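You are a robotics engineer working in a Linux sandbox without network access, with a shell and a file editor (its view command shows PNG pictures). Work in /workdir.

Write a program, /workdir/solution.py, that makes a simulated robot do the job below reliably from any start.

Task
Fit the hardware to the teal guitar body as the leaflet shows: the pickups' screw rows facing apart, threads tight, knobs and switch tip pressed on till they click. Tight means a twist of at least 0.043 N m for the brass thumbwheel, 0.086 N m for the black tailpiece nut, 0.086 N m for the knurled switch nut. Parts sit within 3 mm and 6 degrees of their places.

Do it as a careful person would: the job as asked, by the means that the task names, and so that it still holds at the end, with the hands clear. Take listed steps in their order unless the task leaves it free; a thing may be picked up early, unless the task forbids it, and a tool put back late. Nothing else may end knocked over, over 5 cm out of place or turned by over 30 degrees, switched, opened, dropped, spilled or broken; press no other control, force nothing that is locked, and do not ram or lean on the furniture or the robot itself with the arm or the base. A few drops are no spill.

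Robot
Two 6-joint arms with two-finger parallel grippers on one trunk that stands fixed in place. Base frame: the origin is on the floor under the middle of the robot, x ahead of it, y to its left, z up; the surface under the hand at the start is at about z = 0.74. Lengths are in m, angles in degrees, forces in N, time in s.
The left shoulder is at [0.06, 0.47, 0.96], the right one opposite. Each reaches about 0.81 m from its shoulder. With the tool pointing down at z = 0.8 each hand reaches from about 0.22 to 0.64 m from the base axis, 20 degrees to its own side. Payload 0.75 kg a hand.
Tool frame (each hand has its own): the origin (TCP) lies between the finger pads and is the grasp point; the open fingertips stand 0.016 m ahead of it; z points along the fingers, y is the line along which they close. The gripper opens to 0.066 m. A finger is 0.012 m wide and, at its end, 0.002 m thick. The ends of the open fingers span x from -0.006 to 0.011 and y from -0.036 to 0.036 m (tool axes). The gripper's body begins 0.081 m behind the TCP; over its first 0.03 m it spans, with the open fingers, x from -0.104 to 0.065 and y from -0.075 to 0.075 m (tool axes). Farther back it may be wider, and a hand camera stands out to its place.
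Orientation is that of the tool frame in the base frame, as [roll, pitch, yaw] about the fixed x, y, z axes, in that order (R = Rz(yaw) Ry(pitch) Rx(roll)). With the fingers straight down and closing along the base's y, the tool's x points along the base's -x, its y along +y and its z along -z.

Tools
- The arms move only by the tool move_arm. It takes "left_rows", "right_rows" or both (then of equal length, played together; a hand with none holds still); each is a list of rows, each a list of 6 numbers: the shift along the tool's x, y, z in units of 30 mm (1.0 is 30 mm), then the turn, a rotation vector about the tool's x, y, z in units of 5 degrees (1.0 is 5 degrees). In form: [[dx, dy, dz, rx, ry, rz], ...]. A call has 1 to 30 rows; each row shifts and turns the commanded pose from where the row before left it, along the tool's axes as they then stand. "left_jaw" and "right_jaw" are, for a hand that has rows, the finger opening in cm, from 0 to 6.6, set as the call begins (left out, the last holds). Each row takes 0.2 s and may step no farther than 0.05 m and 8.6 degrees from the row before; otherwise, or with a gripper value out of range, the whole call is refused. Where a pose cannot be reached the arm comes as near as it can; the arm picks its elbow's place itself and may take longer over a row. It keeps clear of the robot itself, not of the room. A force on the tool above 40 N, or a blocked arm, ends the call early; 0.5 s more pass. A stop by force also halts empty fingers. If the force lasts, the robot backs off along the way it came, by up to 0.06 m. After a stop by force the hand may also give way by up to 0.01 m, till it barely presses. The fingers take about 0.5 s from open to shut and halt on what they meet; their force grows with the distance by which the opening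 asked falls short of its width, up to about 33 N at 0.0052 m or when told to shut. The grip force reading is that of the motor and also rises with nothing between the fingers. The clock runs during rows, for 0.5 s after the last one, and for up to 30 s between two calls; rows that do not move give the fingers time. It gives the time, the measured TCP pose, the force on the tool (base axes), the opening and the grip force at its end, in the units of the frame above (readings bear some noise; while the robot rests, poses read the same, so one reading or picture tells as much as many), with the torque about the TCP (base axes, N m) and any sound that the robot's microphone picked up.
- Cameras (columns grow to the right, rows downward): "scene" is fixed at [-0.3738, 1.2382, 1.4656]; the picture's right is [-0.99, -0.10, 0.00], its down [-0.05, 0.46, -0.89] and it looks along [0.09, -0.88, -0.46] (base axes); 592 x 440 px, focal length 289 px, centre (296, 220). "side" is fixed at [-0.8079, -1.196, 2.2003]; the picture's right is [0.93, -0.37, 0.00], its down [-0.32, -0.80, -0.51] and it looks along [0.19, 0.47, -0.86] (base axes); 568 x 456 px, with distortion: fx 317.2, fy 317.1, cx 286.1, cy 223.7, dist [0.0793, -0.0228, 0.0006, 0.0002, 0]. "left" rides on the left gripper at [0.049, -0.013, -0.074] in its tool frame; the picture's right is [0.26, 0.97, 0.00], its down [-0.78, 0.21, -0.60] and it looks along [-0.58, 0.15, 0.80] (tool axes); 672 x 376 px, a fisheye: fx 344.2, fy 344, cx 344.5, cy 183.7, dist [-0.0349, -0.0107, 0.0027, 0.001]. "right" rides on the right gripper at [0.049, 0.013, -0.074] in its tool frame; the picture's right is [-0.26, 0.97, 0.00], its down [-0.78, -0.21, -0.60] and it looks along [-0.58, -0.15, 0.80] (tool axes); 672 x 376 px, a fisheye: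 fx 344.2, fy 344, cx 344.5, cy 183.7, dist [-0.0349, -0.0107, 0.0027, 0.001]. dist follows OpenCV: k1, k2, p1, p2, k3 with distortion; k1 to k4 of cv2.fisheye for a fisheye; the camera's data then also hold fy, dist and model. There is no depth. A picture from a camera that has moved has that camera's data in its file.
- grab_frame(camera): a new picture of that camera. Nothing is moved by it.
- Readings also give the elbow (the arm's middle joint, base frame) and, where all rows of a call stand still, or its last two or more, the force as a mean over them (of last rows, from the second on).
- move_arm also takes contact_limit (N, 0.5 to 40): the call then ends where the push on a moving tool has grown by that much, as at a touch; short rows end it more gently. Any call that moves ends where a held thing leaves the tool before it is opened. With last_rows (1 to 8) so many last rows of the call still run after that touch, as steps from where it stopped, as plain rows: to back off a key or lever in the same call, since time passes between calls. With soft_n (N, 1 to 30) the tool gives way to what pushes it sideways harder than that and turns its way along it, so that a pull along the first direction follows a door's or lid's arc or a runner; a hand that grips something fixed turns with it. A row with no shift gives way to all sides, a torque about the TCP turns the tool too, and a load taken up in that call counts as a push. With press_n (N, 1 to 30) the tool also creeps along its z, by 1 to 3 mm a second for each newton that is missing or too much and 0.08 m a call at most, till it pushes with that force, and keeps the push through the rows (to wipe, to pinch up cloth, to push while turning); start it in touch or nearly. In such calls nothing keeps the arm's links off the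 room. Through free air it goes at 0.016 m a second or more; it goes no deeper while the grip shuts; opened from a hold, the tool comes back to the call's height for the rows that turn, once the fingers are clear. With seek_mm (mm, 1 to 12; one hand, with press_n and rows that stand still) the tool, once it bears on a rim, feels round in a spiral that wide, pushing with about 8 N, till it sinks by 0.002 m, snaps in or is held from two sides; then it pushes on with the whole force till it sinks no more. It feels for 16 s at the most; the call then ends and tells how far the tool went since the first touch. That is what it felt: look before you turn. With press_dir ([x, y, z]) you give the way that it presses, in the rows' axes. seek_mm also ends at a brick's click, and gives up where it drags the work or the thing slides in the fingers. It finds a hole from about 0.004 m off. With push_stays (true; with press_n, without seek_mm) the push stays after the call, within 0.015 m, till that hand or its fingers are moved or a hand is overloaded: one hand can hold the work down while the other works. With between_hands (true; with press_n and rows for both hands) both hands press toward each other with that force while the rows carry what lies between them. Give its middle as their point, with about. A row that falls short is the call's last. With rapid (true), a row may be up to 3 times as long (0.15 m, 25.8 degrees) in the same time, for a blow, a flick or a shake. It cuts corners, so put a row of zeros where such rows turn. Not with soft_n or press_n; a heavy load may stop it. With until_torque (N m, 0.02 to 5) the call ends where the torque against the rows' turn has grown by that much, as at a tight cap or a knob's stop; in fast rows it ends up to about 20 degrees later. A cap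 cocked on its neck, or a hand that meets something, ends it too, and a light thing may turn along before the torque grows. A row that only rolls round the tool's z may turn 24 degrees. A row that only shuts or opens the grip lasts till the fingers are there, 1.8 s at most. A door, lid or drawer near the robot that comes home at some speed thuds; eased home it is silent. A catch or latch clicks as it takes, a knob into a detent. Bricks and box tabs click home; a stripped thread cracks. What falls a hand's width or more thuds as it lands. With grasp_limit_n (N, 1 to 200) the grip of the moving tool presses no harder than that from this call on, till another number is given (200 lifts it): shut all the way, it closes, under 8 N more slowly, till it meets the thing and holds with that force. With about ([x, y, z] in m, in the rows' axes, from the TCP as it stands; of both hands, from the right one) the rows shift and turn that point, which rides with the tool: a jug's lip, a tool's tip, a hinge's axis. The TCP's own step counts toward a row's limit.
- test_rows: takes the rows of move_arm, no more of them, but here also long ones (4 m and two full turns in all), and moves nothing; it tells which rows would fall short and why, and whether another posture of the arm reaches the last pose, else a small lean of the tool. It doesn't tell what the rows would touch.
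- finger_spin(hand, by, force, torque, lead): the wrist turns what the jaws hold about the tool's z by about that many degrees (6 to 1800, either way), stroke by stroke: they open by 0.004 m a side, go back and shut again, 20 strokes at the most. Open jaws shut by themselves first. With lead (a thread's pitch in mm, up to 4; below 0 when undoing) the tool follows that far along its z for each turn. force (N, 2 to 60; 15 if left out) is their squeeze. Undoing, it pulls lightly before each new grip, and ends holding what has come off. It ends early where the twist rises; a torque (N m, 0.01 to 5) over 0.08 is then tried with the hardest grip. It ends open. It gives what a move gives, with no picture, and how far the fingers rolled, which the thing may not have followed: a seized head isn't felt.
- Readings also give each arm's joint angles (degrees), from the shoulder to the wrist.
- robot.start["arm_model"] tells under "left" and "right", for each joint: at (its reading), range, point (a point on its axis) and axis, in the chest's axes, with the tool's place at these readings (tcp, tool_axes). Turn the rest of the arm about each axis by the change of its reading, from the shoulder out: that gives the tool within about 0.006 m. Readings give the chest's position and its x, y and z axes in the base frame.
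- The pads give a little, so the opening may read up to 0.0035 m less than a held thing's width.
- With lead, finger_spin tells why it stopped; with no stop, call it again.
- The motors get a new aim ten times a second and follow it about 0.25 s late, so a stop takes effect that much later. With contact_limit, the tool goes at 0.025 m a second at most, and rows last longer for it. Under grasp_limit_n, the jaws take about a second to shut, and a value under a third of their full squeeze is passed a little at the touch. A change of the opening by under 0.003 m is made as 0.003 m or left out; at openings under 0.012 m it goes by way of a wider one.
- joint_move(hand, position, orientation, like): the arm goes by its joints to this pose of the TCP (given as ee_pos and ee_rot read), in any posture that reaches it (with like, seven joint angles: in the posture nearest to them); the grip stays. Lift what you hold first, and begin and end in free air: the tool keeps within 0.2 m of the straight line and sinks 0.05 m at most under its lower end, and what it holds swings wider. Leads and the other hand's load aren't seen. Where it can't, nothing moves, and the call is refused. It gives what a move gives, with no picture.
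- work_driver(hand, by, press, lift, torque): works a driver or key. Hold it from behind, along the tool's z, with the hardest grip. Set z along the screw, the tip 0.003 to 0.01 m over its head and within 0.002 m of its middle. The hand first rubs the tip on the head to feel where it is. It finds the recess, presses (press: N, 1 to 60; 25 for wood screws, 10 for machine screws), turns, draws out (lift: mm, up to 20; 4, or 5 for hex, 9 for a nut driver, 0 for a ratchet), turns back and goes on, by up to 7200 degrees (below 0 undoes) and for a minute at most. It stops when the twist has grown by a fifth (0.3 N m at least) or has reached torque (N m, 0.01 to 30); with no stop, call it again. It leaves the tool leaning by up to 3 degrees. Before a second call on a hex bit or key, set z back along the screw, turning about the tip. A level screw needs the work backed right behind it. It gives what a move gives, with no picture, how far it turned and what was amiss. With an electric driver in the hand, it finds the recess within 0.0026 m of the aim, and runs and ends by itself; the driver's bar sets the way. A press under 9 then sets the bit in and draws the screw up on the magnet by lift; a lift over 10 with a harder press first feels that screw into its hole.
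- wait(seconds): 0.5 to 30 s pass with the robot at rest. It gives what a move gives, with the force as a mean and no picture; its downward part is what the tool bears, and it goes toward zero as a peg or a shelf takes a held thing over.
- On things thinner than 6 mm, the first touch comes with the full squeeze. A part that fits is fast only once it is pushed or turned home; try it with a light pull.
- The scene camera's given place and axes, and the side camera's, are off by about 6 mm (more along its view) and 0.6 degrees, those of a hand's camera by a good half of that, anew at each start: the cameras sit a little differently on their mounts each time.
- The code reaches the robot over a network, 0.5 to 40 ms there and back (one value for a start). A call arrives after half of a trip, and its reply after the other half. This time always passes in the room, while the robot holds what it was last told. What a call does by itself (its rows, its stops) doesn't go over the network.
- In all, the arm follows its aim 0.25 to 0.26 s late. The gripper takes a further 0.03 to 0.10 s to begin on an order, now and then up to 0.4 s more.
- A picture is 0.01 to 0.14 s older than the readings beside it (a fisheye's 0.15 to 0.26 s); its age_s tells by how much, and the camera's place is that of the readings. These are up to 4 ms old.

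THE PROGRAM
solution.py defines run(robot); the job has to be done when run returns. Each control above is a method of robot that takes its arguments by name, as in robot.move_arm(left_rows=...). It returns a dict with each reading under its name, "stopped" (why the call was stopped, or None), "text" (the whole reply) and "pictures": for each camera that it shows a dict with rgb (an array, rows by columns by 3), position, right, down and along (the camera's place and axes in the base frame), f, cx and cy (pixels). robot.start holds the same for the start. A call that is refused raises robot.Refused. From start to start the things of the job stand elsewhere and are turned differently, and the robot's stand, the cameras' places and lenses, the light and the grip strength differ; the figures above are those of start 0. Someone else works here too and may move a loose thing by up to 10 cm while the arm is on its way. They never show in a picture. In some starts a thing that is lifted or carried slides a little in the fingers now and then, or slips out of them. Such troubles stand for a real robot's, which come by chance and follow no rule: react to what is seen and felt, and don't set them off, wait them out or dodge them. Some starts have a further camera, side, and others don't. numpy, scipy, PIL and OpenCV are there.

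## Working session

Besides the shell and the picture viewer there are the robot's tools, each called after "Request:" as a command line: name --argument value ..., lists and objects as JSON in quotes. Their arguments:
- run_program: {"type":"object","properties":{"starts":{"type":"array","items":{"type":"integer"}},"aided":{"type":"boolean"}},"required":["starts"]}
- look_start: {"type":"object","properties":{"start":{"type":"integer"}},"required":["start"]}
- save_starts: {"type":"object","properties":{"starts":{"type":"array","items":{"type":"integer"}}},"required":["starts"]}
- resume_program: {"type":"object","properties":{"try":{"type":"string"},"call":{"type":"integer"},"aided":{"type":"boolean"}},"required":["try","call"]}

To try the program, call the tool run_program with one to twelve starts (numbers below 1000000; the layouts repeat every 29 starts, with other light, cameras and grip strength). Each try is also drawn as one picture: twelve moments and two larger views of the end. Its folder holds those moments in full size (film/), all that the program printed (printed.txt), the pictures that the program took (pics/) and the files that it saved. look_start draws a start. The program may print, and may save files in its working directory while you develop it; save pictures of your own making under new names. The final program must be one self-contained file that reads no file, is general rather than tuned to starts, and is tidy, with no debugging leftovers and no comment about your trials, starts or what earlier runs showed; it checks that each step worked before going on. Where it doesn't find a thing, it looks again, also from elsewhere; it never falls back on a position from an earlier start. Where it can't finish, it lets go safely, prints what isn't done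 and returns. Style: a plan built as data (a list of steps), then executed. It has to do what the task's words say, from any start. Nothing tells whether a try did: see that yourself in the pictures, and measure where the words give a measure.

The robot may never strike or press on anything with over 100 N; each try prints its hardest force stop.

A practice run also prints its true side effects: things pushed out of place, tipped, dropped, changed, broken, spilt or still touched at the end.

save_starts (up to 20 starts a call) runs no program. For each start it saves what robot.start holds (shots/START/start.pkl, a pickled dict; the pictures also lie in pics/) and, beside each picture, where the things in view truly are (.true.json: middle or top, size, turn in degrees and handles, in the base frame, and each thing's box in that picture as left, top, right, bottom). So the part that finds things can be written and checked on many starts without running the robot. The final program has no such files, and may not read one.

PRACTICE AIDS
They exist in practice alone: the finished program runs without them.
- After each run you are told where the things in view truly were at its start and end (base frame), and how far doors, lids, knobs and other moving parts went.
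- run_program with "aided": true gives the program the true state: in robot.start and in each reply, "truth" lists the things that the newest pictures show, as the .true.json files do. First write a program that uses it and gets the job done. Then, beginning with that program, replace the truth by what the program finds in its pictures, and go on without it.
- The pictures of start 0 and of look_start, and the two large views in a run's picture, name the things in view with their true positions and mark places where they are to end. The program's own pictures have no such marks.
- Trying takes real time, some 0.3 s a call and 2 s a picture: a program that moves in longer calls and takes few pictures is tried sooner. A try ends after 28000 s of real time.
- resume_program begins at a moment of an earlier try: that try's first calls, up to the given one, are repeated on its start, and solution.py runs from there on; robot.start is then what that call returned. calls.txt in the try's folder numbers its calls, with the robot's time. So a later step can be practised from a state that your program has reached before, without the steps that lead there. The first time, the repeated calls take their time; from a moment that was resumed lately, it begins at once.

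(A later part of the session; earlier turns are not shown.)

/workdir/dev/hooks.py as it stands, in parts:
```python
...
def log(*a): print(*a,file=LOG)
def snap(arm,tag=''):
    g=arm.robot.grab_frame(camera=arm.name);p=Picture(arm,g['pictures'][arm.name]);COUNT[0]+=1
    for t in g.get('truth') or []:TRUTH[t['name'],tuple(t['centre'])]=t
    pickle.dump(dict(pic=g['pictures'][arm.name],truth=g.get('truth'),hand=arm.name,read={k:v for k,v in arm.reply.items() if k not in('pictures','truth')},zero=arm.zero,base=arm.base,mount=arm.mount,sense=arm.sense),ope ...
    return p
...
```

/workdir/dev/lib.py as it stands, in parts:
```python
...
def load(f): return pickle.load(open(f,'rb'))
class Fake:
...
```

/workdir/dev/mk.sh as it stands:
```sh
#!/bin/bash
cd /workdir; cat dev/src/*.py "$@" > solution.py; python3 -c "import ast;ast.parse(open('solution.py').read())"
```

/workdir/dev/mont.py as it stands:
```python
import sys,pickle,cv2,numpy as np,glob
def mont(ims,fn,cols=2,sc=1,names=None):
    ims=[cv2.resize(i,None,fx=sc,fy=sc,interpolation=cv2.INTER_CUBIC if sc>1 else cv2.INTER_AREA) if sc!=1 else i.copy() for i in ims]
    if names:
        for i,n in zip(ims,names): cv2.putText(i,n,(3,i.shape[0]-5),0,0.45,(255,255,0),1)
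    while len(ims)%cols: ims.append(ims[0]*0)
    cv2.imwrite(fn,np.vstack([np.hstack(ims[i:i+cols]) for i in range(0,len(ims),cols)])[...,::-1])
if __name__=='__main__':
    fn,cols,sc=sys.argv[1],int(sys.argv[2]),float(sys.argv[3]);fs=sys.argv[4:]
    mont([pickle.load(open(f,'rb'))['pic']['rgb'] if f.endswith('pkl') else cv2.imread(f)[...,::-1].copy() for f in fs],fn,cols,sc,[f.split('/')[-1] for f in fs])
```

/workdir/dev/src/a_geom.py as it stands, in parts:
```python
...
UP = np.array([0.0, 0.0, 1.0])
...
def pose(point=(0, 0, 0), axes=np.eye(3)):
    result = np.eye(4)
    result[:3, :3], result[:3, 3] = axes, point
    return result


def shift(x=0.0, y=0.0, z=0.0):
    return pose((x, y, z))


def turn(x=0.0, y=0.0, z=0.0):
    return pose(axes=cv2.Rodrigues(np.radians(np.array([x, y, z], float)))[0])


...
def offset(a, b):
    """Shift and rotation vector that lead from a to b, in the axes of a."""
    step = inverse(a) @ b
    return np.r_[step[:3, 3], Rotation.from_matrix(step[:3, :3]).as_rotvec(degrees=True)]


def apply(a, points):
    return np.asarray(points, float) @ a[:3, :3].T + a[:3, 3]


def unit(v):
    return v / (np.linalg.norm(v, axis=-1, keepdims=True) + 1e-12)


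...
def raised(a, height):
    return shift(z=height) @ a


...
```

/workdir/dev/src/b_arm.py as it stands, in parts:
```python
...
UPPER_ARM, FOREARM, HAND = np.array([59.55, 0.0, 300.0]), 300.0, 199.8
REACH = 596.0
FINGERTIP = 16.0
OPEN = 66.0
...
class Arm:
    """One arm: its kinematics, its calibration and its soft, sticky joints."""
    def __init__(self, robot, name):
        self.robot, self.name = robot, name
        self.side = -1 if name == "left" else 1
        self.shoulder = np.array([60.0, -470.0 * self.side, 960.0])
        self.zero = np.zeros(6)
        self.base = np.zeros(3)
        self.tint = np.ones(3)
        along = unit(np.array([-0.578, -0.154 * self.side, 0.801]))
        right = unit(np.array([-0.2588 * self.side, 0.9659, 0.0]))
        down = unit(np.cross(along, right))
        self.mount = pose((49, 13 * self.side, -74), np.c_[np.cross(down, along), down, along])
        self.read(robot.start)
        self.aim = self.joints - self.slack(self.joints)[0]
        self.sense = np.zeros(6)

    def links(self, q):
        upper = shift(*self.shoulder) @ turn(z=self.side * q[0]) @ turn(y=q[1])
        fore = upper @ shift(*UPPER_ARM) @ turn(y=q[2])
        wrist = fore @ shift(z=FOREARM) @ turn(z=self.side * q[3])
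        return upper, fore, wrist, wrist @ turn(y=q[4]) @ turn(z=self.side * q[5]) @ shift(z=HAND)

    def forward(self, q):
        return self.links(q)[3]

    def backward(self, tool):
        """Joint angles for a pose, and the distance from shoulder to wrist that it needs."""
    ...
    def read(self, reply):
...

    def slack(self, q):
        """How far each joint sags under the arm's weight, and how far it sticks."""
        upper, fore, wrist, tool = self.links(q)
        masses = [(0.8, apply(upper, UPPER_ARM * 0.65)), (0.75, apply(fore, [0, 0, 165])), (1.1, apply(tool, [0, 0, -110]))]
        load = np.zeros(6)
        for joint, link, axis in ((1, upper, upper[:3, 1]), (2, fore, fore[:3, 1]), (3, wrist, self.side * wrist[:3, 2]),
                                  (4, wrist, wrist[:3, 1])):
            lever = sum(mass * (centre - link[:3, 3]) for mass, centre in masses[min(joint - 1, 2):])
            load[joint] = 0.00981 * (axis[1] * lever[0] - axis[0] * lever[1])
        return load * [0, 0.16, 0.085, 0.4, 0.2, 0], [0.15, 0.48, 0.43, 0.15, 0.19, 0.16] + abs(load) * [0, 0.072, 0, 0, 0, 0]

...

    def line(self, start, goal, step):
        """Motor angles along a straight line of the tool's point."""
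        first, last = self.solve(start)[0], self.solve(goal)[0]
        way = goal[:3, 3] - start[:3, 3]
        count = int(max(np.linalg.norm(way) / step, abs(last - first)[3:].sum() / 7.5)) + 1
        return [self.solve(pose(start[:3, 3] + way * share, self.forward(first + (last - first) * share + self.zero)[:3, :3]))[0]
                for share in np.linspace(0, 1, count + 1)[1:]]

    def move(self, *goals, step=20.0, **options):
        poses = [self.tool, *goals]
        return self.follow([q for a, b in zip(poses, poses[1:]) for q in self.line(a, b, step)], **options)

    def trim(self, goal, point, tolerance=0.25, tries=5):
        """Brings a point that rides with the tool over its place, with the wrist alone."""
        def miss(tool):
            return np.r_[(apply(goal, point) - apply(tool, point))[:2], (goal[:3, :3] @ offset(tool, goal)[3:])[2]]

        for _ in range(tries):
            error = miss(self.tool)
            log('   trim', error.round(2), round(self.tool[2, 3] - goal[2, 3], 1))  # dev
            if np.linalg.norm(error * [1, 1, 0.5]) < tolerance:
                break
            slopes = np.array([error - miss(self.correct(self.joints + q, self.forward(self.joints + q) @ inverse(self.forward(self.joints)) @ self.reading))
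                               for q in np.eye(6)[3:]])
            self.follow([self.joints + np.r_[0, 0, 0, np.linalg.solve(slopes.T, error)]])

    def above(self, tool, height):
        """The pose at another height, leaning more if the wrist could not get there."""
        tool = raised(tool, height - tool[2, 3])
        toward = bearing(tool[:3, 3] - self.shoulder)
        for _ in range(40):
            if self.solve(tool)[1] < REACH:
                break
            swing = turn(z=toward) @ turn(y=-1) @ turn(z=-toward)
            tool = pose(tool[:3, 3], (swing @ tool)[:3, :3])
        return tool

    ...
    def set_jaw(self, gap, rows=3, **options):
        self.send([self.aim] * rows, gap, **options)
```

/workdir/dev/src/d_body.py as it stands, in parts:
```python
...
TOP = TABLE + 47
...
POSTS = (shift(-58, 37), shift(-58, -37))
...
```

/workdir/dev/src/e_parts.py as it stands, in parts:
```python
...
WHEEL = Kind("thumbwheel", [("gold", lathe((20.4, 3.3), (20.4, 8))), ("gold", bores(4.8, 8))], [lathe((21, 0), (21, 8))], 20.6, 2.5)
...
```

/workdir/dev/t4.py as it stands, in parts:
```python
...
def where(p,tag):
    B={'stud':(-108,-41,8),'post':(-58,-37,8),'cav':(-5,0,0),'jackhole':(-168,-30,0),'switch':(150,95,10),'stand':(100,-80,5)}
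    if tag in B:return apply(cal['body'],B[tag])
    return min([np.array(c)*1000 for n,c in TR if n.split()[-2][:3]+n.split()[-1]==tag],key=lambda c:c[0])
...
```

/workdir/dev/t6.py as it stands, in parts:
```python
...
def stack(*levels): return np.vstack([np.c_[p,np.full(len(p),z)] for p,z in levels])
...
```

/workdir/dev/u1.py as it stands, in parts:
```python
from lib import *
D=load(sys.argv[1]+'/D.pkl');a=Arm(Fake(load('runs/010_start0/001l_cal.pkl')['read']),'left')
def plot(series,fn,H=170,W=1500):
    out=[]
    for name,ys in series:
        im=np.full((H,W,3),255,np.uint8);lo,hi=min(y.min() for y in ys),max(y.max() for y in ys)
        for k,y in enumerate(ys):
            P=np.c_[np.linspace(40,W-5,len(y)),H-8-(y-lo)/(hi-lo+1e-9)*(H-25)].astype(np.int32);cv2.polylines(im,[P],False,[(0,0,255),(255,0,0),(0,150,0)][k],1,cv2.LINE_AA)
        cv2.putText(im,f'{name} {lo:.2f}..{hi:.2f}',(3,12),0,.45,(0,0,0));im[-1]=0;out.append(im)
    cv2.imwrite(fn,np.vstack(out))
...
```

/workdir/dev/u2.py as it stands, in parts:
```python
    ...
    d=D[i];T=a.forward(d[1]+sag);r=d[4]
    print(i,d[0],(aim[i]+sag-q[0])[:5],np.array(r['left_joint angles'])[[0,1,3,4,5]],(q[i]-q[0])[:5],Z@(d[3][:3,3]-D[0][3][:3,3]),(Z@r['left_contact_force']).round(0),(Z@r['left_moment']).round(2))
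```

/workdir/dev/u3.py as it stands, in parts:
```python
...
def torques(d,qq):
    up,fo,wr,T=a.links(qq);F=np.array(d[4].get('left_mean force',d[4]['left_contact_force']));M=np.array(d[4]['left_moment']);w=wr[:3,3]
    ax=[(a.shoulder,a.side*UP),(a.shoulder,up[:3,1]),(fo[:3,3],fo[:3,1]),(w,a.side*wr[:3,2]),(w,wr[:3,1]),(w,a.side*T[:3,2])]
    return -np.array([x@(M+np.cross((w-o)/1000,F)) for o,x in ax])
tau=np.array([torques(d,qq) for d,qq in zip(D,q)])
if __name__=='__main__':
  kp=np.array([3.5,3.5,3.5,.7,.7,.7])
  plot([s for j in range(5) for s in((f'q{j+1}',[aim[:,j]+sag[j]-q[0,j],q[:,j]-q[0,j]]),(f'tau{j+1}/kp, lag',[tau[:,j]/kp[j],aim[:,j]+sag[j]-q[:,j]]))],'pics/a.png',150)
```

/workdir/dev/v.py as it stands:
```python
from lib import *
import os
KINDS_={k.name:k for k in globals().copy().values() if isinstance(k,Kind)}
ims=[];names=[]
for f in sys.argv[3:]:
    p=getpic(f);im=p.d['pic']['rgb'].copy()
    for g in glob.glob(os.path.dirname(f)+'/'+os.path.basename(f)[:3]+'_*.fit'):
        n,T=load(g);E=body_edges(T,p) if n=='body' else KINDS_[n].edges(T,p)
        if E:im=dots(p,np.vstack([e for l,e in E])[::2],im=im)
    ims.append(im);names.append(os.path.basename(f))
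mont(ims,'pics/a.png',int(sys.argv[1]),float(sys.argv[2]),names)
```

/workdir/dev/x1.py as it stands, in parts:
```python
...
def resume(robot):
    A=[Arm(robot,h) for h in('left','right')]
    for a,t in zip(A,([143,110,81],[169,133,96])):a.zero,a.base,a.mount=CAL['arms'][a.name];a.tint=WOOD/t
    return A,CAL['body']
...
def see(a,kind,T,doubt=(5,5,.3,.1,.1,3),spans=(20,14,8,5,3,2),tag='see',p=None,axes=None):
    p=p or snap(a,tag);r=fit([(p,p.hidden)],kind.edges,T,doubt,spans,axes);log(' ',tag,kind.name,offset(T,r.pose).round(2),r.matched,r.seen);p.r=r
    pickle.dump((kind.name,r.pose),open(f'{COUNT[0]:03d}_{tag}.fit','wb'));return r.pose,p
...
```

Request:
run_program --starts '[1,2,3]' --aided true

```text
start 1: the program ran to its end; ended at 236 s after 220 calls; force stops 0; side effects: none; picture: runs/014_start1/film.png
truly, at the start (base frame, m): teal guitar body middle [0.447, 0.077, 0.776], turned -90.0 degrees; covered pickup middle [0.328, 0.371, 0.752], turned -146.0 degrees; cream pickup ring middle [0.427, 0.423, 0.744], turned -71.0 degrees; covered pickup middle [0.311, 0.46, 0.752], turned -67.0 degrees; cream pickup ring middle [0.71, 0.438, 0.744], turned -98.0 degrees; six-saddle bridge middle [0.689, 0.377, 0.747], turned 83.0 degrees; chrome tailpiece middle [0.557, 0.379, 0.747], turned -172.0 degrees; cream control panel middle [0.288, -0.253, 0.756], turned 80.0 degrees; output jack middle [0.551, -0.41, 0.753], turned 26.0 degrees; round switch plate middle [0.447, -0.276, 0.741], turned -104.0 degrees; black pickguard middle [0.573, -0.226, 0.749], turned -90.0 degrees; brass thumbwheel middle [0.499, -0.226, 0.744], turned -1.0 degrees; black tailpiece nut middle [0.462, -0.17, 0.747], turned 110.0 degrees;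 brass thumbwheel middle [0.358, -0.378, 0.744], turned 130.0 degrees; black tailpiece nut middle [0.352, -0.229, 0.747], turned 99.0 degrees; chrome dome knob middle [0.373, -0.299, 0.75], turned 68.0 degrees
truly, at the end (base frame, m): teal guitar body middle [0.447, 0.077, 0.776], turned -90.0 degrees; covered pickup middle [0.328, 0.371, 0.752], turned -146.0 degrees; cream pickup ring middle [0.427, 0.423, 0.744], turned -71.0 degrees; covered pickup middle [0.311, 0.46, 0.752], turned -67.0 degrees; cream pickup ring middle [0.71, 0.438, 0.744], turned -98.0 degrees; six-saddle bridge middle [0.689, 0.377, 0.747], turned 83.0 degrees; chrome tailpiece middle [0.557, 0.379, 0.747], turned -172.0 degrees; cream control panel middle [0.288, -0.253, 0.756], turned 80.0 degrees; output jack middle [0.551, -0.41, 0.753], turned 26.0 degrees; round switch plate middle [0.447, -0.276, 0.741], turned -104.0 degrees; black pickguard middle [0.573, -0.226, 0.749], turned -90.0 degrees; black tailpiece nut middle [0.462, -0.17, 0.747], turned 110.0 degrees; brass thumbwheel middle [0.358, -0.378, 0.744], turned 130.0 degrees; black tailpiece nut middle [0.352, -0.229, 0.747], turned 99.0 degrees; chrome dome knob middle [0.373, -0.299, 0.75], turned 68.0 degrees; chrome dome knob middle [0.688, -0.279, 0.75], turned 37.0 degrees

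start 2: the program ran to its end; ended at 225 s after 220 calls; force stops 0; side effects: none; picture: runs/014_start2/film.png
truly, at the start (base frame, m): teal guitar body middle [0.447, -0.023, 0.776], turned -90.0 degrees; covered pickup middle [0.657, 0.276, 0.752], turned 117.0 degrees; cream pickup ring middle [0.439, 0.255, 0.744], turned 99.0 degrees; covered pickup middle [0.314, 0.349, 0.752], turned 121.0 degrees; cream pickup ring middle [0.447, 0.353, 0.744], turned -83.0 degrees; six-saddle bridge middle [0.321, 0.258, 0.747], turned 134.0 degrees; chrome tailpiece middle [0.555, 0.336, 0.747], turned 20.0 degrees; cream control panel middle [0.297, -0.361, 0.756], turned -92.0 degrees; output jack middle [0.315, -0.529, 0.753], turned -80.0 degrees; round switch plate middle [0.47, -0.479, 0.741], turned -94.0 degrees; black pickguard middle [0.573, -0.327, 0.749], turned -90.0 degrees; brass thumbwheel middle [0.688, -0.323, 0.744], turned -32.0 degrees; black tailpiece nut middle [0.634, -0.286, 0.747], turned 96.0 degrees; brass thumbwheel middle [0.502, -0.526, 0.744], turned 8.0 degrees; black tailpiece nut middle [0.635, -0.353, 0.747], turned -107.0 degrees; chrome dome knob middle [0.703, -0.45, 0.75], turned -42.0 degrees
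truly, at the end (base frame, m): teal guitar body middle [0.447, -0.023, 0.776], turned -90.0 degrees; covered pickup middle [0.657, 0.276, 0.752], turned 117.0 degrees; cream pickup ring middle [0.439, 0.255, 0.744], turned 99.0 degrees; covered pickup middle [0.314, 0.349, 0.752], turned 121.0 degrees; cream pickup ring middle [0.447, 0.353, 0.744], turned -83.0 degrees; six-saddle bridge middle [0.321, 0.258, 0.747], turned 134.0 degrees; chrome tailpiece middle [0.555, 0.336, 0.747], turned 20.0 degrees; cream control panel middle [0.297, -0.361, 0.756], turned -92.0 degrees; output jack middle [0.315, -0.529, 0.753], turned -80.0 degrees; round switch plate middle [0.47, -0.479, 0.741], turned -94.0 degrees; black pickguard middle [0.573, -0.327, 0.749], turned -90.0 degrees; brass thumbwheel middle [0.688, -0.323, 0.744], turned -32.0 degrees; black tailpiece nut middle [0.634, -0.286, 0.747], turned 96.0 degrees; brass thumbwheel middle [0.502, -0.526, 0.744], turned 8.0 degrees; black tailpiece nut middle [0.635, -0.353, 0.747], turned -107.0 degrees; chrome dome knob middle [0.703, -0.45, 0.75], turned -42.0 degrees

start 3: the program ran to its end; ended at 220 s after 220 calls; force stops 0; side effects: none; picture: runs/014_start3/film.png
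truly, at the start (base frame, m): teal guitar body middle [0.447, 0.027, 0.776], turned -90.0 degrees; covered pickup middle [0.386, 0.292, 0.752], turned 0.0 degrees; cream pickup ring middle [0.701, 0.335, 0.744], turned -156.0 degrees; covered pickup middle [0.321, 0.406, 0.752], turned 45.0 degrees; cream pickup ring middle [0.446, 0.409, 0.744], turned -107.0 degrees; six-saddle bridge middle [0.585, 0.395, 0.747], turned 35.0 degrees; chrome tailpiece middle [0.491, 0.304, 0.747], turned 174.0 degrees; cream control panel middle [0.295, -0.289, 0.756], turned -99.0 degrees; output jack middle [0.469, -0.342, 0.753], turned -80.0 degrees; round switch plate middle [0.527, -0.369, 0.741], turned -82.0 degrees; black pickguard middle [0.597, -0.283, 0.749], turned -93.0 degrees; brass thumbwheel middle [0.319, -0.466, 0.744], turned -82.0 degrees; black tailpiece nut middle [0.364, -0.225, 0.747], turned -160.0 degrees; brass thumbwheel middle [0.682, -0.246, 0.744], turned 68.0 degrees; black tailpiece nut middle [0.309, -0.399, 0.747], turned -165.0 degrees; chrome dome knob middle [0.729, -0.319, 0.75], turned -93.0 degrees
truly, at the end (base frame, m): teal guitar body middle [0.447, 0.027, 0.776], turned -90.0 degrees; covered pickup middle [0.386, 0.292, 0.752], turned 0.0 degrees; cream pickup ring middle [0.701, 0.335, 0.744], turned -156.0 degrees; covered pickup middle [0.321, 0.406, 0.752], turned 45.0 degrees; cream pickup ring middle [0.446, 0.409, 0.744], turned -107.0 degrees; six-saddle bridge middle [0.585, 0.395, 0.747], turned 35.0 degrees; chrome tailpiece middle [0.491, 0.304, 0.747], turned 174.0 degrees; cream control panel middle [0.295, -0.289, 0.756], turned -99.0 degrees; output jack middle [0.469, -0.342, 0.753], turned -80.0 degrees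; round switch plate middle [0.527, -0.369, 0.741], turned -82.0 degrees; black pickguard middle [0.597, -0.283, 0.749], turned -93.0 degrees; brass thumbwheel middle [0.319, -0.466, 0.744], turned -82.0 degrees; black tailpiece nut middle [0.364, -0.225, 0.747], turned -160.0 degrees; black tailpiece nut middle [0.309, -0.399, 0.747], turned -165.0 degrees; chrome dome knob middle [0.729, -0.319, 0.75], turned -93.0 degrees; chrome dome knob middle [0.381, -0.374, 0.75], turned 72.0 degrees
```

```bash
cd /workdir; cat > dev/u4.py <<'E'
from lib import *
def plot(series,fn,H=170,W=1500):
    out=[]
    for name,ys in series:
        im=np.full((H,W,3),255,np.uint8);lo,hi=min(y.min() for y in ys),max(y.max() for y in ys)
        for k,y in enumerate(ys):
            P=np.c_[np.linspace(40,W-5,len(y)),H-8-(y-lo)/(hi-lo+1e-9)*(H-25)].astype(np.int32);cv2.polylines(im,[P],False,[(0,0,255),(255,0,0),(0,150,0),(0,0,0)][k],1,cv2.LINE_AA)
        cv2.putText(im,f'{name} {lo:.2f}..{hi:.2f}',(3,12),0,.45,(0,0,0));im[-1]=0;out.append(im)
    cv2.imwrite(fn,np.vstack(out))
st=load('runs/010_start0/001l_cal.pkl')['read'];A={h:Arm(Fake(st),h) for h in('left','right')};SEG=[]
for s in(1,2,3):
    for tag,h,aim,rd,r in load(f'runs/014_start{s}/D.pkl'):
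        a=A[h];q=a.backward(rd)[0];qj=np.delete(r[h+'_joint angles'],2)
        up,fo,wr,T=a.links(q);F=np.array(r.get(h+'_mean force',r[h+'_contact_force']));M=np.array(r[h+'_moment']);w=wr[:3,3]
        ax=[(a.shoulder,a.side*UP),(a.shoulder,up[:3,1]),(fo[:3,3],fo[:3,1]),(w,a.side*wr[:3,2]),(w,wr[:3,1]),(w,a.side*T[:3,2])]
        tau=-np.array([x@(M+np.cross((w-o)/1000,F)) for o,x in ax])
        if tag=='start':SEG.append(dict(a=a,s=s,aim=[],q=[],qj=[],tau=[],t=[],p=[]))
        for k,v in dict(aim=aim,q=q,qj=qj,tau=tau,t=r['t'],p=rd[:3,3]).items():SEG[-1][k].append(v)
for g in SEG:
    for k in('aim','q','qj','tau','t','p'):g[k]=np.array(g[k])
    g['sag'],g['stick']=g['a'].slack(g['q'][0])
if __name__=='__main__':
    G=SEG[:8];c=lambda f:np.concatenate([f(g) for g in G]);kp=np.array([2.5,2.5,2.5,.7,.7,.7])
    plot([s for j in (0,1,2,4) for s in((f'q{j+1}',[c(lambda g:g['aim'][:,j]+g['sag'][j]-g['q'][0,j]),c(lambda g:g['q'][:,j]-g['q'][0,j])]),(f'tau{j+1}/kp, lag',[c(lambda g:g['tau'][:,j]/kp[j]),c(lambda g:g['aim'][:,j]+g['sag'][j]-g['q'][:,j])]))],'pics/a.png',170)
    print(np.std(np.vstack([g['q']-g['qj'] for g in SEG]),0))
E
python3 dev/u4.py
```

```text
[0.03 0.05 0.08 0.06 0.07 0.06]
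```

View /workdir/pics/a.png

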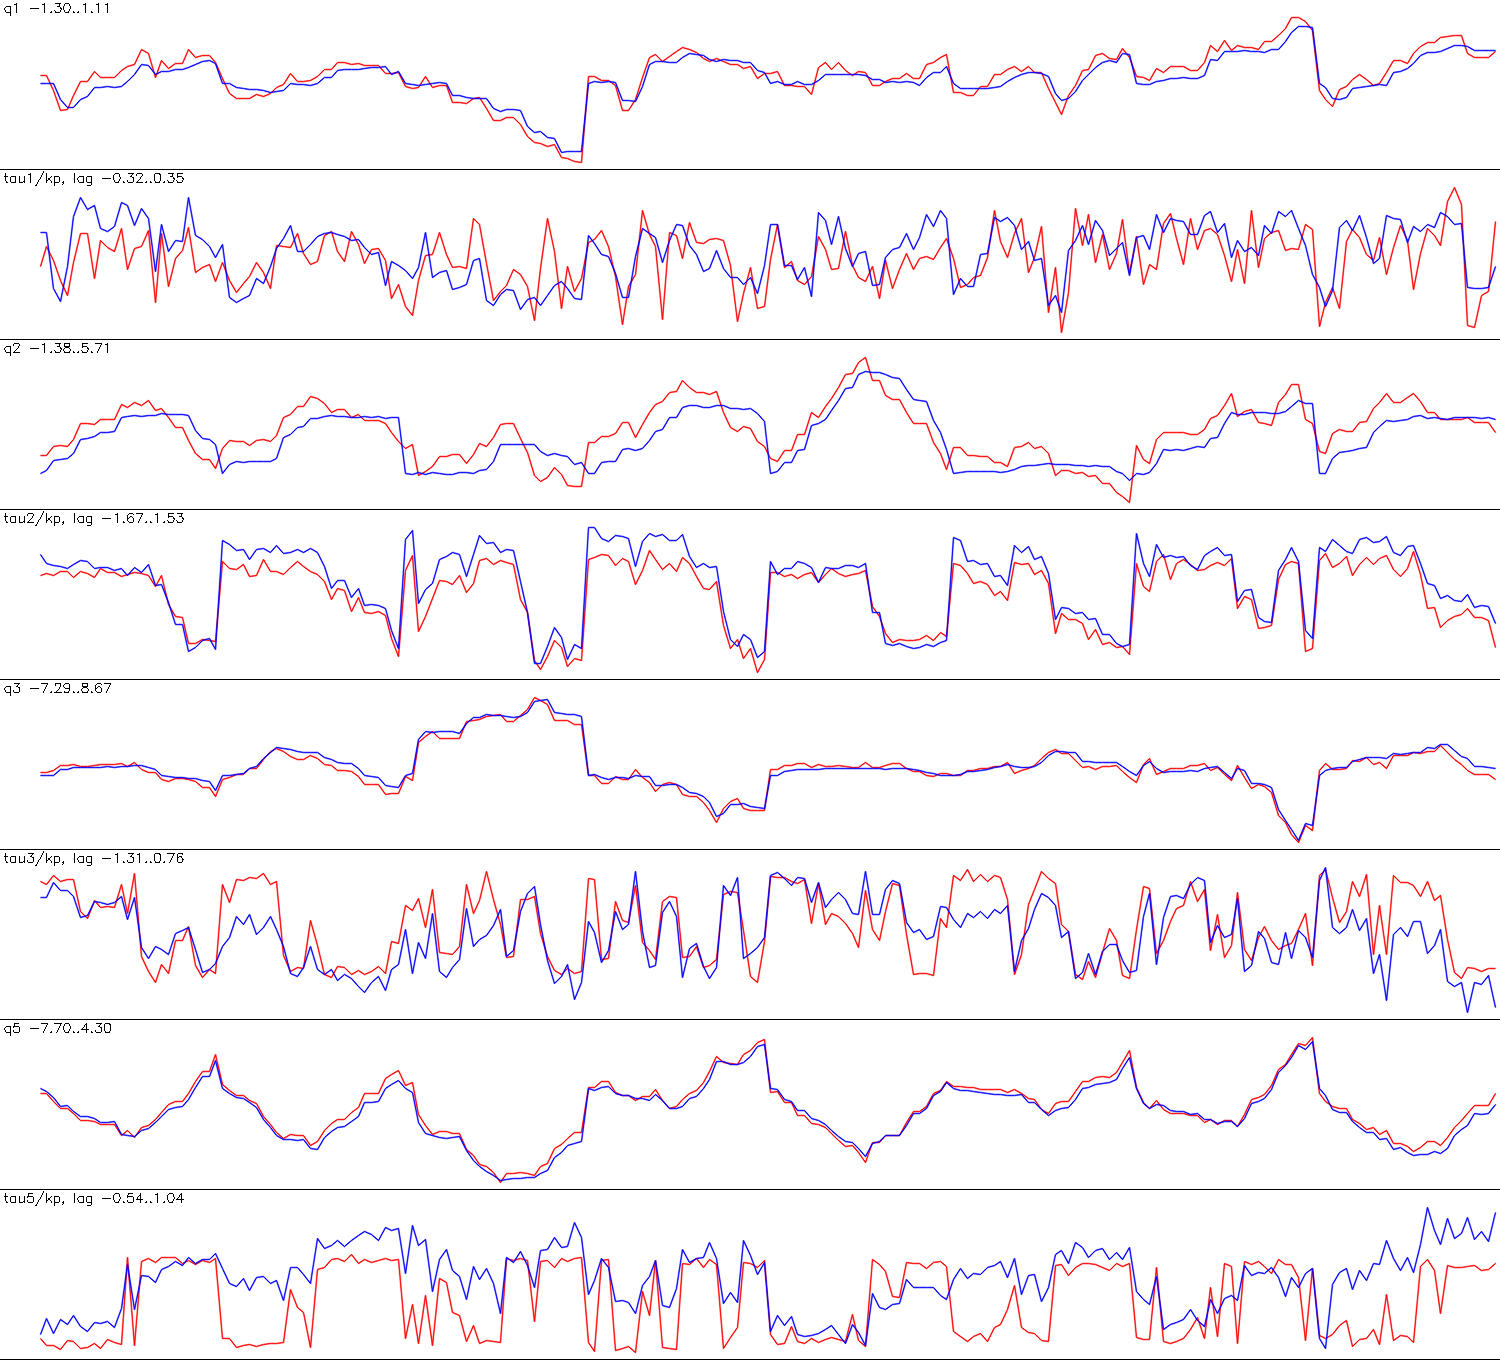

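```bash
cd /workdir; cat > dev/u5.py <<'E'
from u4 import *
def soft(x,l,w):
    f=lambda u:w*np.logaddexp(0,u/w);return f(x-l)-f(-x-l)
Q=np.array([(g['q']+g['qj'])/2 for g in SEG]);AI=np.array([g['aim'] for g in SEG]);TA=np.array([g['tau'] for g in SEG]);LOAD=np.array([g['sag'] for g in SEG])/[1,.16,.085,.4,.2,1];P=np.array([g['p'] for g in SEG])
J=np.array([[np.array([(g['a'].forward(q+e*.01)[:3,3]-g['a'].forward(q)[:3,3])/.01 for e in np.eye(6)]) for q in g['q']] for g in SEG])
RZ=np.array([turn(z=-g['a'].side*g['q'][0,0])[:3,:3] for g in SEG])
def sim(p,j):
    comp,l0,l1,b,beta,w,creep,g=p;lim=l0+l1*abs(LOAD[:,j]);m=np.clip(TA[:,:,j]*comp+b*LOAD[:,j,None],-lim[:,None]*1.1,lim[:,None]*1.1);lag=m[:,0];out=[]
    for i in range(1,Q.shape[1]):
        da=AI[:,i,j]-AI[:,i-1,j];dq=Q[:,i,j]-Q[:,i-1,j];x=lag+da;pr=g*soft(x,lim,abs(w)+1e-3)+creep*np.clip(x,-lim,lim);out.append(pr)
        lag=np.clip(x-dq,-lim,lim);lag=lag+beta*(m[:,i]-lag)
    return np.array(out).T
DQ=np.diff(Q,axis=1);PR=[]
for j in range(6):
    p0=[.4 if j<3 else .8,[.15,.5,.43,.15,.19,.16][j],.07 if j==1 else 0,0,.4,.05,.02,1]
    r=least_squares(lambda p:np.r_[(sim(p,j)-DQ[:,:,j]).ravel(),(p-p0)*np.array([.1,.1,.5,1,.1,.1,.1,100])],p0,loss='soft_l1',f_scale=.1);PR.append(sim(r.x,j));e=PR[-1]-DQ[:,:,j]
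    print(j+1,r.x.round(3).tolist(),'rms %.3f'%e.std(),'by start',e.reshape(3,-1).std(1).round(3),'dq %.2f'%DQ[:,:,j].std())
PR=np.stack(PR,-1);E=np.einsum('sij,snj->sni',RZ,np.einsum('snj,snjk->snk',PR,J[:,:-1])-np.diff(P,axis=1))
print('cart rms (rad,tan,z)',E.reshape(-1,3).std(0),'median',np.median(abs(E.reshape(-1,3)),0));print(E.reshape(6,4,-1,3).std((0,2)))
for j in (1,2,4,0):
    s=DQ[:,:,j];print(j+1,[[round(float(np.median(TA[k,1:,j][s[k]*sg>.15])),2) if (s[k]*sg>.15).any() else None for sg in(1,-1)] for k in range(0,24,1)])
print(LOAD[:8].round(1))
E
python3 dev/u5.py
```

```text
1 [0.669, 0.187, 0.0, -0.0, 0.095, 0.049, 0.012, 1.0] rms 0.045 by start [0.04 0.05 0.05] dq 0.10
2 [0.532, 0.326, 0.1, 0.039, 0.177, 0.075, 0.019, 1.0] rms 0.085 by start [0.08 0.07 0.11] dq 0.26
3 [0.526, 0.675, -0.041, 0.003, 0.684, 0.283, -0.243, 1.0] rms 0.181 by start [0.15 0.15 0.23] dq 0.50
4 [0.538, 0.173, -0.0, -0.0, 0.24, 0.047, 0.197, 1.0] rms 0.031 by start [0.03 0.03 0.04] dq 0.04
5 [0.843, 0.354, -0.052, -0.016, 0.479, -0.006, 0.239, 1.0] rms 0.126 by start [0.1  0.12 0.15] dq 0.54
6 [3.334, 0.238, 0.0, -0.0, 0.074, 0.046, 0.11, 1.0] rms 0.063 by start [0.05 0.07 0.07] dq 0.11
cart rms (rad,tan,z) [0.56 0.37 0.91] median [0.27 0.16 0.37]
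[[0.5  0.31 0.44]
 [0.5  0.33 0.57]
 [0.67 0.39 1.3 ]
 [0.54 0.43 1.02]]
2 [[1.13, -2.51], [1.5, None], [1.95, -3.45], [2.13, -3.84], [1.23, -2.45], [None, -3.02], [1.91, None], [1.77, None], [1.29, -2.54], [1.81, -3.45], [2.16, None], [2.05, None], [1.43, -2.01], [1.59, -3.15], [1.95, None], [1.87, -3.96], [1.41, -2.65], [1.69, -3.6], [1.93, -3.75], [2.3, -3.71], [1.68, -2.69], [1.87, -3.41], [2.14, None], [2.18, None]]
3 [[1.37, -1.9], [1.47, -1.87], [0.76, -1.75], [1.02, -1.4], [1.53, -1.94], [1.58, -2.03], [1.11, -0.98], [1.38, -1.74], [1.79, -2.24], [1.66, -2.23], [1.41, -1.22], [1.56, -1.75], [1.32, -1.63], [1.25, -1.71], [0.84, -1.23], [1.23, -1.21], [1.25, -1.63], [1.27, -1.55], [0.6, -1.54], [0.88, -0.98], [1.43, -2.01], [1.46, -1.96], [1.19, -0.97], [1.23, -1.44]]
5 [[0.32, -0.33], [0.33, -0.32], [0.32, -0.3], [0.29, -0.36], [0.3, -0.29], [0.29, -0.29], [0.29, -0.28], [0.27, -0.28], [0.31, -0.3], [0.31, -0.31], [0.29, -0.29], [0.29, -0.33], [0.34, -0.33], [0.34, -0.33], [0.33, -0.32], [0.32, -0.35], [0.35, -0.34], [0.36, -0.36], [0.33, -0.36], [0.33, -0.35], [0.36, -0.36], [0.37, -0.35], [0.36, -0.36], [0.34, -0.35]]
1 [[0.07, -0.34], [0.16, None], [None, -0.36], [0.46, -0.72], [None, None], [0.31, -0.44], [0.15, None], [0.27, -0.3], [0.14, -0.21], [0.31, None], [0.12, -0.18], [0.27, None], [0.24, -0.18], [None, -0.15], [0.32, None], [0.12, -0.35], [0.44, -0.25], [0.27, -0.2], [0.75, 0.04], [0.3, -0.28], [0.18, -0.38], [-0.09, -0.44], [None, None], [0.28, -0.44]]
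[[ 0.   5.7  3.5  0.  -0.   0. ]
 [ 0.   8.8  4.   0.  -0.   0. ]
 [ 0.  10.8  4.4  0.  -0.   0. ]
 [ 0.  11.   4.8  0.   0.5  0. ]
 [ 0.   5.7  3.5 -0.  -0.   0. ]
 [ 0.   8.8  4.1 -0.   0.   0. ]
 [ 0.  10.8  4.4 -0.  -0.   0. ]
 [ 0.  11.1  4.8  0.   0.5  0. ]]
```

```bash
cd /workdir; cat > dev/u6.py <<'E'
from u4 import *
Q=np.array([(g['q']+g['qj'])/2 for g in SEG]);AI=np.array([g['aim'] for g in SEG]);TA=np.array([g['tau'] for g in SEG]);LOAD=np.array([g['sag'] for g in SEG])/[1,.16,.085,.4,.2,1];P=np.array([g['p'] for g in SEG])
J=np.array([[np.array([(g['a'].forward(q+e*.01)[:3,3]-g['a'].forward(q)[:3,3])/.01 for e in np.eye(6)]) for q in g['q']] for g in SEG])
RZ=np.array([turn(z=-g['a'].side*g['q'][0,0])[:3,:3] for g in SEG])
def soft(x,l,w):
    f=lambda u:w*np.logaddexp(0,u/w);return f(x-l)-f(-x-l)
def sim(p):
    comp,l0,beta=p[:18].reshape(3,6);l1,b2,b3,w,cr=p[18:];lim=l0+abs(LOAD)*[0,l1,0,0,0,0];m=(TA+LOAD[:,None]*[0,b2,b3,0,0,0])*comp;lag=np.clip(m[:,0],-lim,lim);out=[]
    for i in range(1,Q.shape[1]):
        x=lag+AI[:,i]-AI[:,i-1];out.append(soft(x,lim,abs(w)+1e-3)+cr*np.clip(x,-lim,lim));lag=np.clip(x-Q[:,i]+Q[:,i-1],-lim,lim);lag=lag+beta*(m[:,i]-lag)
    PR=np.stack(out,1);return np.einsum('sij,snj->sni',RZ,np.einsum('snj,snjk->snk',PR,J[:,:-1])-np.diff(P,axis=1)),PR-np.diff(Q,axis=1)
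p0=np.r_[.5,.5,.35,.7,.7,.7, .18,.35,.5,.17,.2,.2, .1,.2,.6,.2,.5,.1, .1,.07,.05,.05,.02]
f=lambda p:(lambda E,e:np.r_[(E*[1,1,.5]).ravel(),e.ravel()*1.5,(p-p0)*2])(*sim(p))
r=least_squares(f,p0,loss='soft_l1',f_scale=.4);print(r.x[:18].reshape(3,6),r.x[18:].round(3).tolist());E,e=sim(r.x)
print(E.reshape(-1,3).std(0),np.median(abs(E.reshape(-1,3)),0),e.reshape(-1,6).std(0));print(E.reshape(6,4,-1,3).std((0,2)))
p=r.x.copy();p[12:18]=0;E,e=sim(p);print('no torque',E.reshape(-1,3).std(0),np.median(abs(E.reshape(-1,3)),0))
E
python3 dev/u6.py
```

```text
[[0.32 0.53 0.32 0.6  0.82 0.74]
 [0.23 0.3  0.5  0.17 0.25 0.24]
 [0.12 0.11 0.48 0.34 0.35 0.11]] [0.098, 0.076, 0.041, 0.097, 0.007]
[0.6  0.38 0.96] [0.3  0.21 0.4 ] [0.05 0.09 0.19 0.03 0.13 0.07]
[[0.54 0.32 0.46]
 [0.51 0.34 0.57]
 [0.73 0.41 1.44]
 [0.55 0.41 1.03]]
no torque [0.71 0.41 1.27] [0.32 0.23 0.47]
```

```bash
cd /workdir; python3 - <<'E'
s=open('dev/src/b_arm.py').read()
i=s.index('    def slack(self, q):');j=s.index('    def line(self')
s=s[:i]+'''    def slopes(self, q):
        """Shift and turn of the tool, in the base's axes, for a degree of each joint."""
        upper, fore, wrist, tool = self.links(q)
        axes = np.array([self.side * UP, upper[:3, 1], fore[:3, 1], self.side * wrist[:3, 2], wrist[:3, 1], self.side * tool[:3, 2]])
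        pivots = np.array([link[:3, 3] for link in (upper, upper, fore, wrist, wrist, wrist)])
        return np.c_[np.radians(np.cross(axes, tool[:3, 3] - pivots)), axes].T

    def weight(self, q):
        """The torque that the arm's weight puts on each joint."""
        upper, fore, wrist, tool = self.links(q)
        masses = [(0.8, apply(upper, UPPER_ARM * 0.65)), (0.75, apply(fore, [0, 0, 165])), (1.1, apply(tool, [0, 0, -110]))]
        load = np.zeros(6)
        for joint, link, axis in ((1, upper, upper[:3, 1]), (2, fore, fore[:3, 1]), (3, wrist, self.side * wrist[:3, 2]),
                                  (4, wrist, wrist[:3, 1])):
            lever = sum(mass * (centre - link[:3, 3]) for mass, centre in masses[min(joint - 1, 2):])
            load[joint] = 0.00981 * (axis[1] * lever[0] - axis[0] * lever[1])
        return load

    def slack(self, q):
        """How far each joint sags under the arm's weight, and how far it sticks."""
        load = self.weight(q)
        return load * [0, 0.16, 0.085, 0.4, 0.2, 0], [0.19, 0.36, 0.47, 0.17, 0.22, 0.2] + abs(load) * [0, 0.088, 0, 0, 0, 0]

    def torques(self):
        """What each motor gives beyond holding the arm up."""
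        force = np.array(self.reply.get(self.name + "_mean force", self.reply[self.name + "_contact_force"]))
        moment = self.reply[self.name + "_moment"] - np.cross(HAND / 1000 * self.reading[:3, 2], force)
        torques = -np.r_[np.degrees(force) / 1000, moment] @ self.slopes(self.joints)
        return torques + self.weight(self.joints) * [0, 0.076, 0.041, 0, 0, 0]

    def send(self, aims, jaw=None, free=True, **options):
        """Plays a list of joint aims; returns the reason if the robot stopped early."""
        rows, start, before = [], self.joints, self.aim
        for aim in aims:
            step = offset(self.forward(self.aim), self.forward(aim))
            rolls_only = abs(step[:5]).max() < 1e-6
            count = int(max(np.linalg.norm(step[:3]) / 46, np.linalg.norm(step[3:]) / (23 if rolls_only else 8.2))) + 1
            poses = [self.forward(q) for q in np.linspace(self.aim, aim, count + 1)]
            rows += [(offset(a, b) / [30, 30, 30, 5, 5, 5]).round(7).tolist() for a, b in zip(poses, poses[1:])]
            self.sense = np.where(abs(aim - self.aim) > 0.01, np.sign(aim - self.aim), self.sense)
            self.aim = aim
        if jaw is not None:
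            options[self.name + "_jaw"] = float(np.clip(jaw, 0, OPEN)) / 10
        for first in range(0, len(rows), 30):
            if self.read(self.robot.move_arm(**{self.name + "_rows": rows[first:first + 30]}, **options))["stopped"]:
                self.anchor()
                return self.reply["stopped"]
        sag, stick = self.slack(self.joints)
        lead, moved = self.aim + sag - self.joints, self.joints - start
        if free:
            slid = (moved * self.sense > 0.25) & (lead * self.sense > 0)
            lead = np.clip(np.where(slid, (lead + self.sense * stick) / 2, lead), -stick, stick)
        self.aim = self.joints - sag + lead + [0.12, 0.15, 0.5, 0.3, 0.35, 0.1] * (self.torques() * GIVE - lead)
        return None

    def anchor(self):
        """Finds the motors' aims anew from their torques."""
        self.aim = self.joints - self.slack(self.joints)[0] + self.torques() * GIVE

    def follow(self, path, jaw=None, rest=0, **options):
        """Leads the joints along a list of motor angles, making up for sag and stiction."""
        last, aims = self.joints, [self.aim]
        for q in path:
            sag, stick = self.slack(q)
            held = np.clip(aims[-1], q - sag - stick, q - sag + stick)
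            aim = np.where(abs(q - last) > 0.03, q - sag + np.sign(q - last) * stick, held)
            aim[2] = max(aim[2], 13.0)
            aims.append(aim)
            last = q
        return self.send(aims[1:] + aims[-1:] * rest, jaw, **options)

    def shifted(self, way):
        return self.backward(shift(*way) @ self.forward(self.aim))[0]

    def steer(self, way, rows=2, **options):
        """A fine move. The command is only shifted, never turned, since the robot takes turns in coarse steps."""
        slopes, (sag, stick) = self.slopes(self.joints), self.slack(self.joints)
        lead, shares = self.aim + sag - self.joints, np.linalg.inv(slopes)[:, :3]

        def misfit(command):
            beyond = np.outer([1, -1], lead + shares @ command) - stick
            outcome = slopes @ ([0.06, -0.06] @ np.logaddexp(0, beyond / 0.06))
            return np.r_[(outcome - np.r_[way, 0, 0, 0]) * [1, 1, 0.45, 0.4, 0.4, 0.4], 0.02 * (command - way)]

        outward = np.r_[unit((self.reading[:3, 3] - self.shoulder)[:2]), 0]
        starts = [way + across * outward + down * UP for across in (-2, 2) for down in (0, 8 * np.sign(way[2]))]
        command = min((least_squares(misfit, start, max_nfev=12) for start in starts), key=lambda result: result.cost).x
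        return self.send([self.shifted(command * (row + 1) / rows) for row in range(rows)], **options)

'''+s[j:]
i=s.index('    def trim(self');j=s.index('    def above(self')
s=s[:i]+s[j:]
s=s.replace('''        self.aim = self.joints - self.slack(self.joints)[0]
        self.sense = np.zeros(6)''','''        self.sense = np.zeros(6)
        self.anchor()''').replace('rows, start, before = [], self.joints, self.aim','rows, start = [], self.joints')
s=s.replace('REACH = 596.0','GIVE = np.array([0.32, 0.53, 0.32, 0.6, 0.82, 0.74])    # degrees per N m\nREACH = 596.0')
open('dev/src/b_arm.py','w').write(s)
E
grep -n finger_spin runs/011_start0/calls.txt; cat > dev/x2.py <<'E'
def tr(p,w):return [(t['centre'],t['yaw'],t['tilt']) for t in pickle.load(open(sorted(f for f in os.listdir('.') if f.endswith('.pkl') and f[:3].isdigit())[-1],'rb'))['truth'] if t['name'].endswith(w) and t['centre'][2]>.78]
def roll(a,to,**o):q=a.aim.copy();q[5]=to;return a.send([a.aim]*o.pop('pre',0)+[q]+[q]*o.pop('rest',0),**o)
def run(robot):
    (L,R),body=resume(robot);a=L;S=body@POSTS[1]
    a.set_jaw(29);p=snap(a,'rel');T,_=see(a,WHEEL,raised(S,8),(1,1,6,.2,.2,.1),p=p);log(tr(p,'wheel'))
    G=pose(T[:3,3]+[0,0,18.0],a.tool[:3,:3]);G[:2,3]=S[:2,3]
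    for i in range(3):a.steer(G[:3,3]-a.tool[:3,3]);log('steer',(a.tool[:3,3]-G[:3,3]).round(2),st(a))
    for k in range(9):
        roll(a,150,jaw=29);w=G[:3,3]-a.tool[:3,3];log(k,'back',-w.round(2),a.torques().round(2),st(a))
        if np.linalg.norm(w*[1,1,.6])>.8:a.steer(w);log('  steer',(a.tool[:3,3]-G[:3,3]).round(2))
        roll(a,-150,jaw=0,pre=5,rest=2,grasp_limit_n=12,free=False);log('  turned',(a.tool[:3,3]-G[:3,3]).round(2),a.torques().round(2),a.joints[5].round(1),st(a),a.reply['text'].split('chest axes')[1][70:])
        a.set_jaw(29,2);p=snap(a,'spun');T,_=see(a,WHEEL,T,(1,1,4,.2,.2,.1),p=p);log('  ',tr(p,'wheel'),(T[:3,3]-S[:3,3]).round(2));G[2,3]=max(T[2,3],TOP)+18
E
dev/mk.sh dev/hooks.py dev/x1.py dev/x2.py; python3 - <<'E'
import sys;sys.path.insert(0,'/workdir/dev')
from u4 import *
g=SEG[2];a=g['a'];D=load('runs/014_start1/D.pkl');d=D[60];r=dict(st);r.update(d[4]);a.read(r);print(a.torques(),SEG[2]['tau'][6])
E
```

```text
123:123 209.0 s finger_spin
125:125 300.4 s finger_spin
[ 0.09  1.64 -1.01 -0.06  0.15 -0.03] [ 0.09  0.81 -1.2  -0.06  0.15 -0.03]
```

Request:
resume_program --try "011_start0" --call 122 --aided true

```text
start 0: the program crashed; ended at 187 s after 7 calls; force stops 0; side effects: none; picture: runs/015_start0/film.png
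truly, at the start (base frame, m): teal guitar body middle [0.447, 0.027, 0.776], turned -90.0 degrees; covered pickup middle [0.292, 0.309, 0.752], turned 105.0 degrees; cream pickup ring middle [0.463, 0.3, 0.744], turned -97.0 degrees; covered pickup middle [0.344, 0.398, 0.752], turned 30.0 degrees; cream pickup ring middle [0.47, 0.389, 0.744], turned -80.0 degrees; six-saddle bridge middle [0.551, 0.368, 0.747], turned -11.0 degrees; chrome tailpiece middle [0.614, 0.359, 0.747], turned 169.0 degrees; cream control panel middle [0.326, -0.385, 0.756], turned 45.0 degrees; output jack middle [0.644, -0.309, 0.753], turned -110.0 degrees; round switch plate middle [0.46, -0.433, 0.741], turned -93.0 degrees; black pickguard middle [0.573, -0.277, 0.749], turned -90.0 degrees; black tailpiece nut middle [0.424, -0.337, 0.747], turned -110.0 degrees; brass thumbwheel middle [0.509, -0.347, 0.744], turned -87.0 degrees; black tailpiece nut middle [0.687, -0.363, 0.747], turned 33.0 degrees; chrome dome knob middle [0.41, -0.264, 0.75], turned 108.0 degrees; chrome dome knob middle [0.624, -0.443, 0.75], turned -29.0 degrees
truly, at the end (base frame, m): teal guitar body middle [0.447, 0.027, 0.776], turned -90.0 degrees; covered pickup middle [0.448, 0.034, 0.787], turned 90.0 degrees; cream pickup ring middle [0.448, 0.034, 0.791], turned -90.0 degrees; covered pickup middle [0.344, 0.398, 0.752], turned 30.0 degrees; cream pickup ring middle [0.47, 0.389, 0.744], turned -80.0 degrees; six-saddle bridge middle [0.551, 0.368, 0.747], turned -11.0 degrees; chrome tailpiece middle [0.614, 0.359, 0.747], turned 169.0 degrees; cream control panel middle [0.326, -0.385, 0.756], turned 45.0 degrees; output jack middle [0.644, -0.309, 0.753], turned -110.0 degrees; round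 switch plate middle [0.46, -0.433, 0.741], turned -93.0 degrees; black pickguard middle [0.573, -0.277, 0.749], turned -90.0 degrees; brass thumbwheel middle [0.569, -0.448, 0.744], turned -114.0 degrees; brass thumbwheel middle [0.411, 0.088, 0.797], turned -48.0 degrees; black tailpiece nut middle [0.687, -0.363, 0.747], turned 33.0 degrees; chrome dome knob middle [0.41, -0.264, 0.75], turned 108.0 degrees; chrome dome knob middle [0.624, -0.443, 0.75], turned -29.0 degrees
Traceback (most recent call last):
  File "solution.py", line 790, in run
    roll(a,-150,jaw=0,pre=5,rest=2,grasp_limit_n=12,free=False);log('  turned',(a.tool[:3,3]-G[:3,3]).round(2),a.torques().round(2),a.joints[5].round(1),st(a),a.reply['text'].split('chest axes')[1][70:])
    ~~~~^^^^^^^^^^^^^^^^^^^^^^^^^^^^^^^^^^^^^^^^^^^^^^^^^^^^^^^
  File "solution.py", line 781, in roll
    def roll(a,to,**o):q=a.aim.copy();q[5]=to;return a.send([a.aim]*o.pop('pre',0)+[q]+[q]*o.pop('rest',0),**o)
                                                     ~~~~~~^^^^^^^^^^^^^^^^^^^^^^^^^^^^^^^^^^^^^^^^^^^^^^^^^^^^
  File "solution.py", line 209, in send
    if self.read(self.robot.move_arm(**{self.name + "_rows": rows[first:first + 30]}, **options))["stopped"]:
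                 ~~~~~~~~~~~~~~~~~~~^^^^^^^^^^^^^^^^^^^^^^^^^^^^^^^^^^^^^^^^^^^^^^^^^^^^^^^^^^^^
Refused: row 6 steps farther than a row can; nothing moved
```

```bash
cd /workdir; cat runs/015_start0/log.txt | cut -c1-300; python3 dev/v.py 4 .6 runs/015_start0/0*.pkl
```

```text
  see thumbwheel [ 1.52  1.6  -4.61 -0.04  0.04  0.  ] 63 88
[([0.411, 0.088, 0.797], -48.0, 0)]
steer [ 1.19 -0.01  1.01] t183 gap 28.8 ff 0 F [2.7, -3.7, 4.1]
steer [-0.89  0.18 -0.68] t184 gap 28.8 ff 0 F [4.1, -4.1, 3.2]
steer [-0.62 -0.13 -0.26] t185 gap 28.8 ff 0 F [-12.4, 14.4, 1.3]
0 back [ 0.47  0.17 -0.54] [-0.68  1.56 -0.43  0.08 -0.15  0.02] t187 gap 28.8 ff 0 F [-5.0, 3.7, 1.3]
```

View /workdir/pics/a.png

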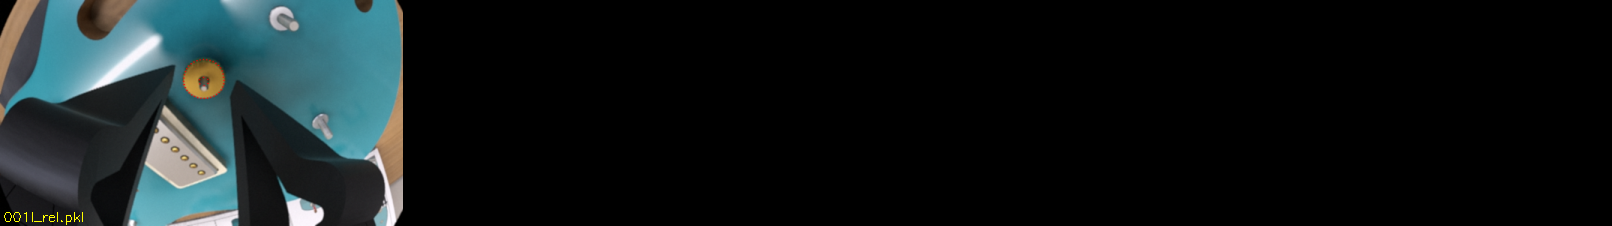

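```bash
cd /workdir; python3 - <<'E'
s=open('dev/src/b_arm.py').read()
old=s[s.index("            rolls_only ="):s.index("            poses = [self.forward(q) for q in np.linspace(self.aim")]
s=s.replace(old,'''            swing = abs(aim - self.aim)
            count = int(max(np.linalg.norm(step[:3]) / 46, np.linalg.norm(step[3:]) / 8.2, swing.max() / 12)
                        if swing[:5].any() else swing[5] / 23) + 1
''')
open('dev/src/b_arm.py','w').write(s)
E
sed -i 's/(1,1,6,.2,.2,.1)/(.1,.1,6,.05,.05,.1)/;s/(1,1,4,.2,.2,.1)/(.3,.3,4,.05,.05,.1)/' dev/x2.py; dev/mk.sh dev/hooks.py dev/x1.py dev/x2.py
```

```text
(no output)
```

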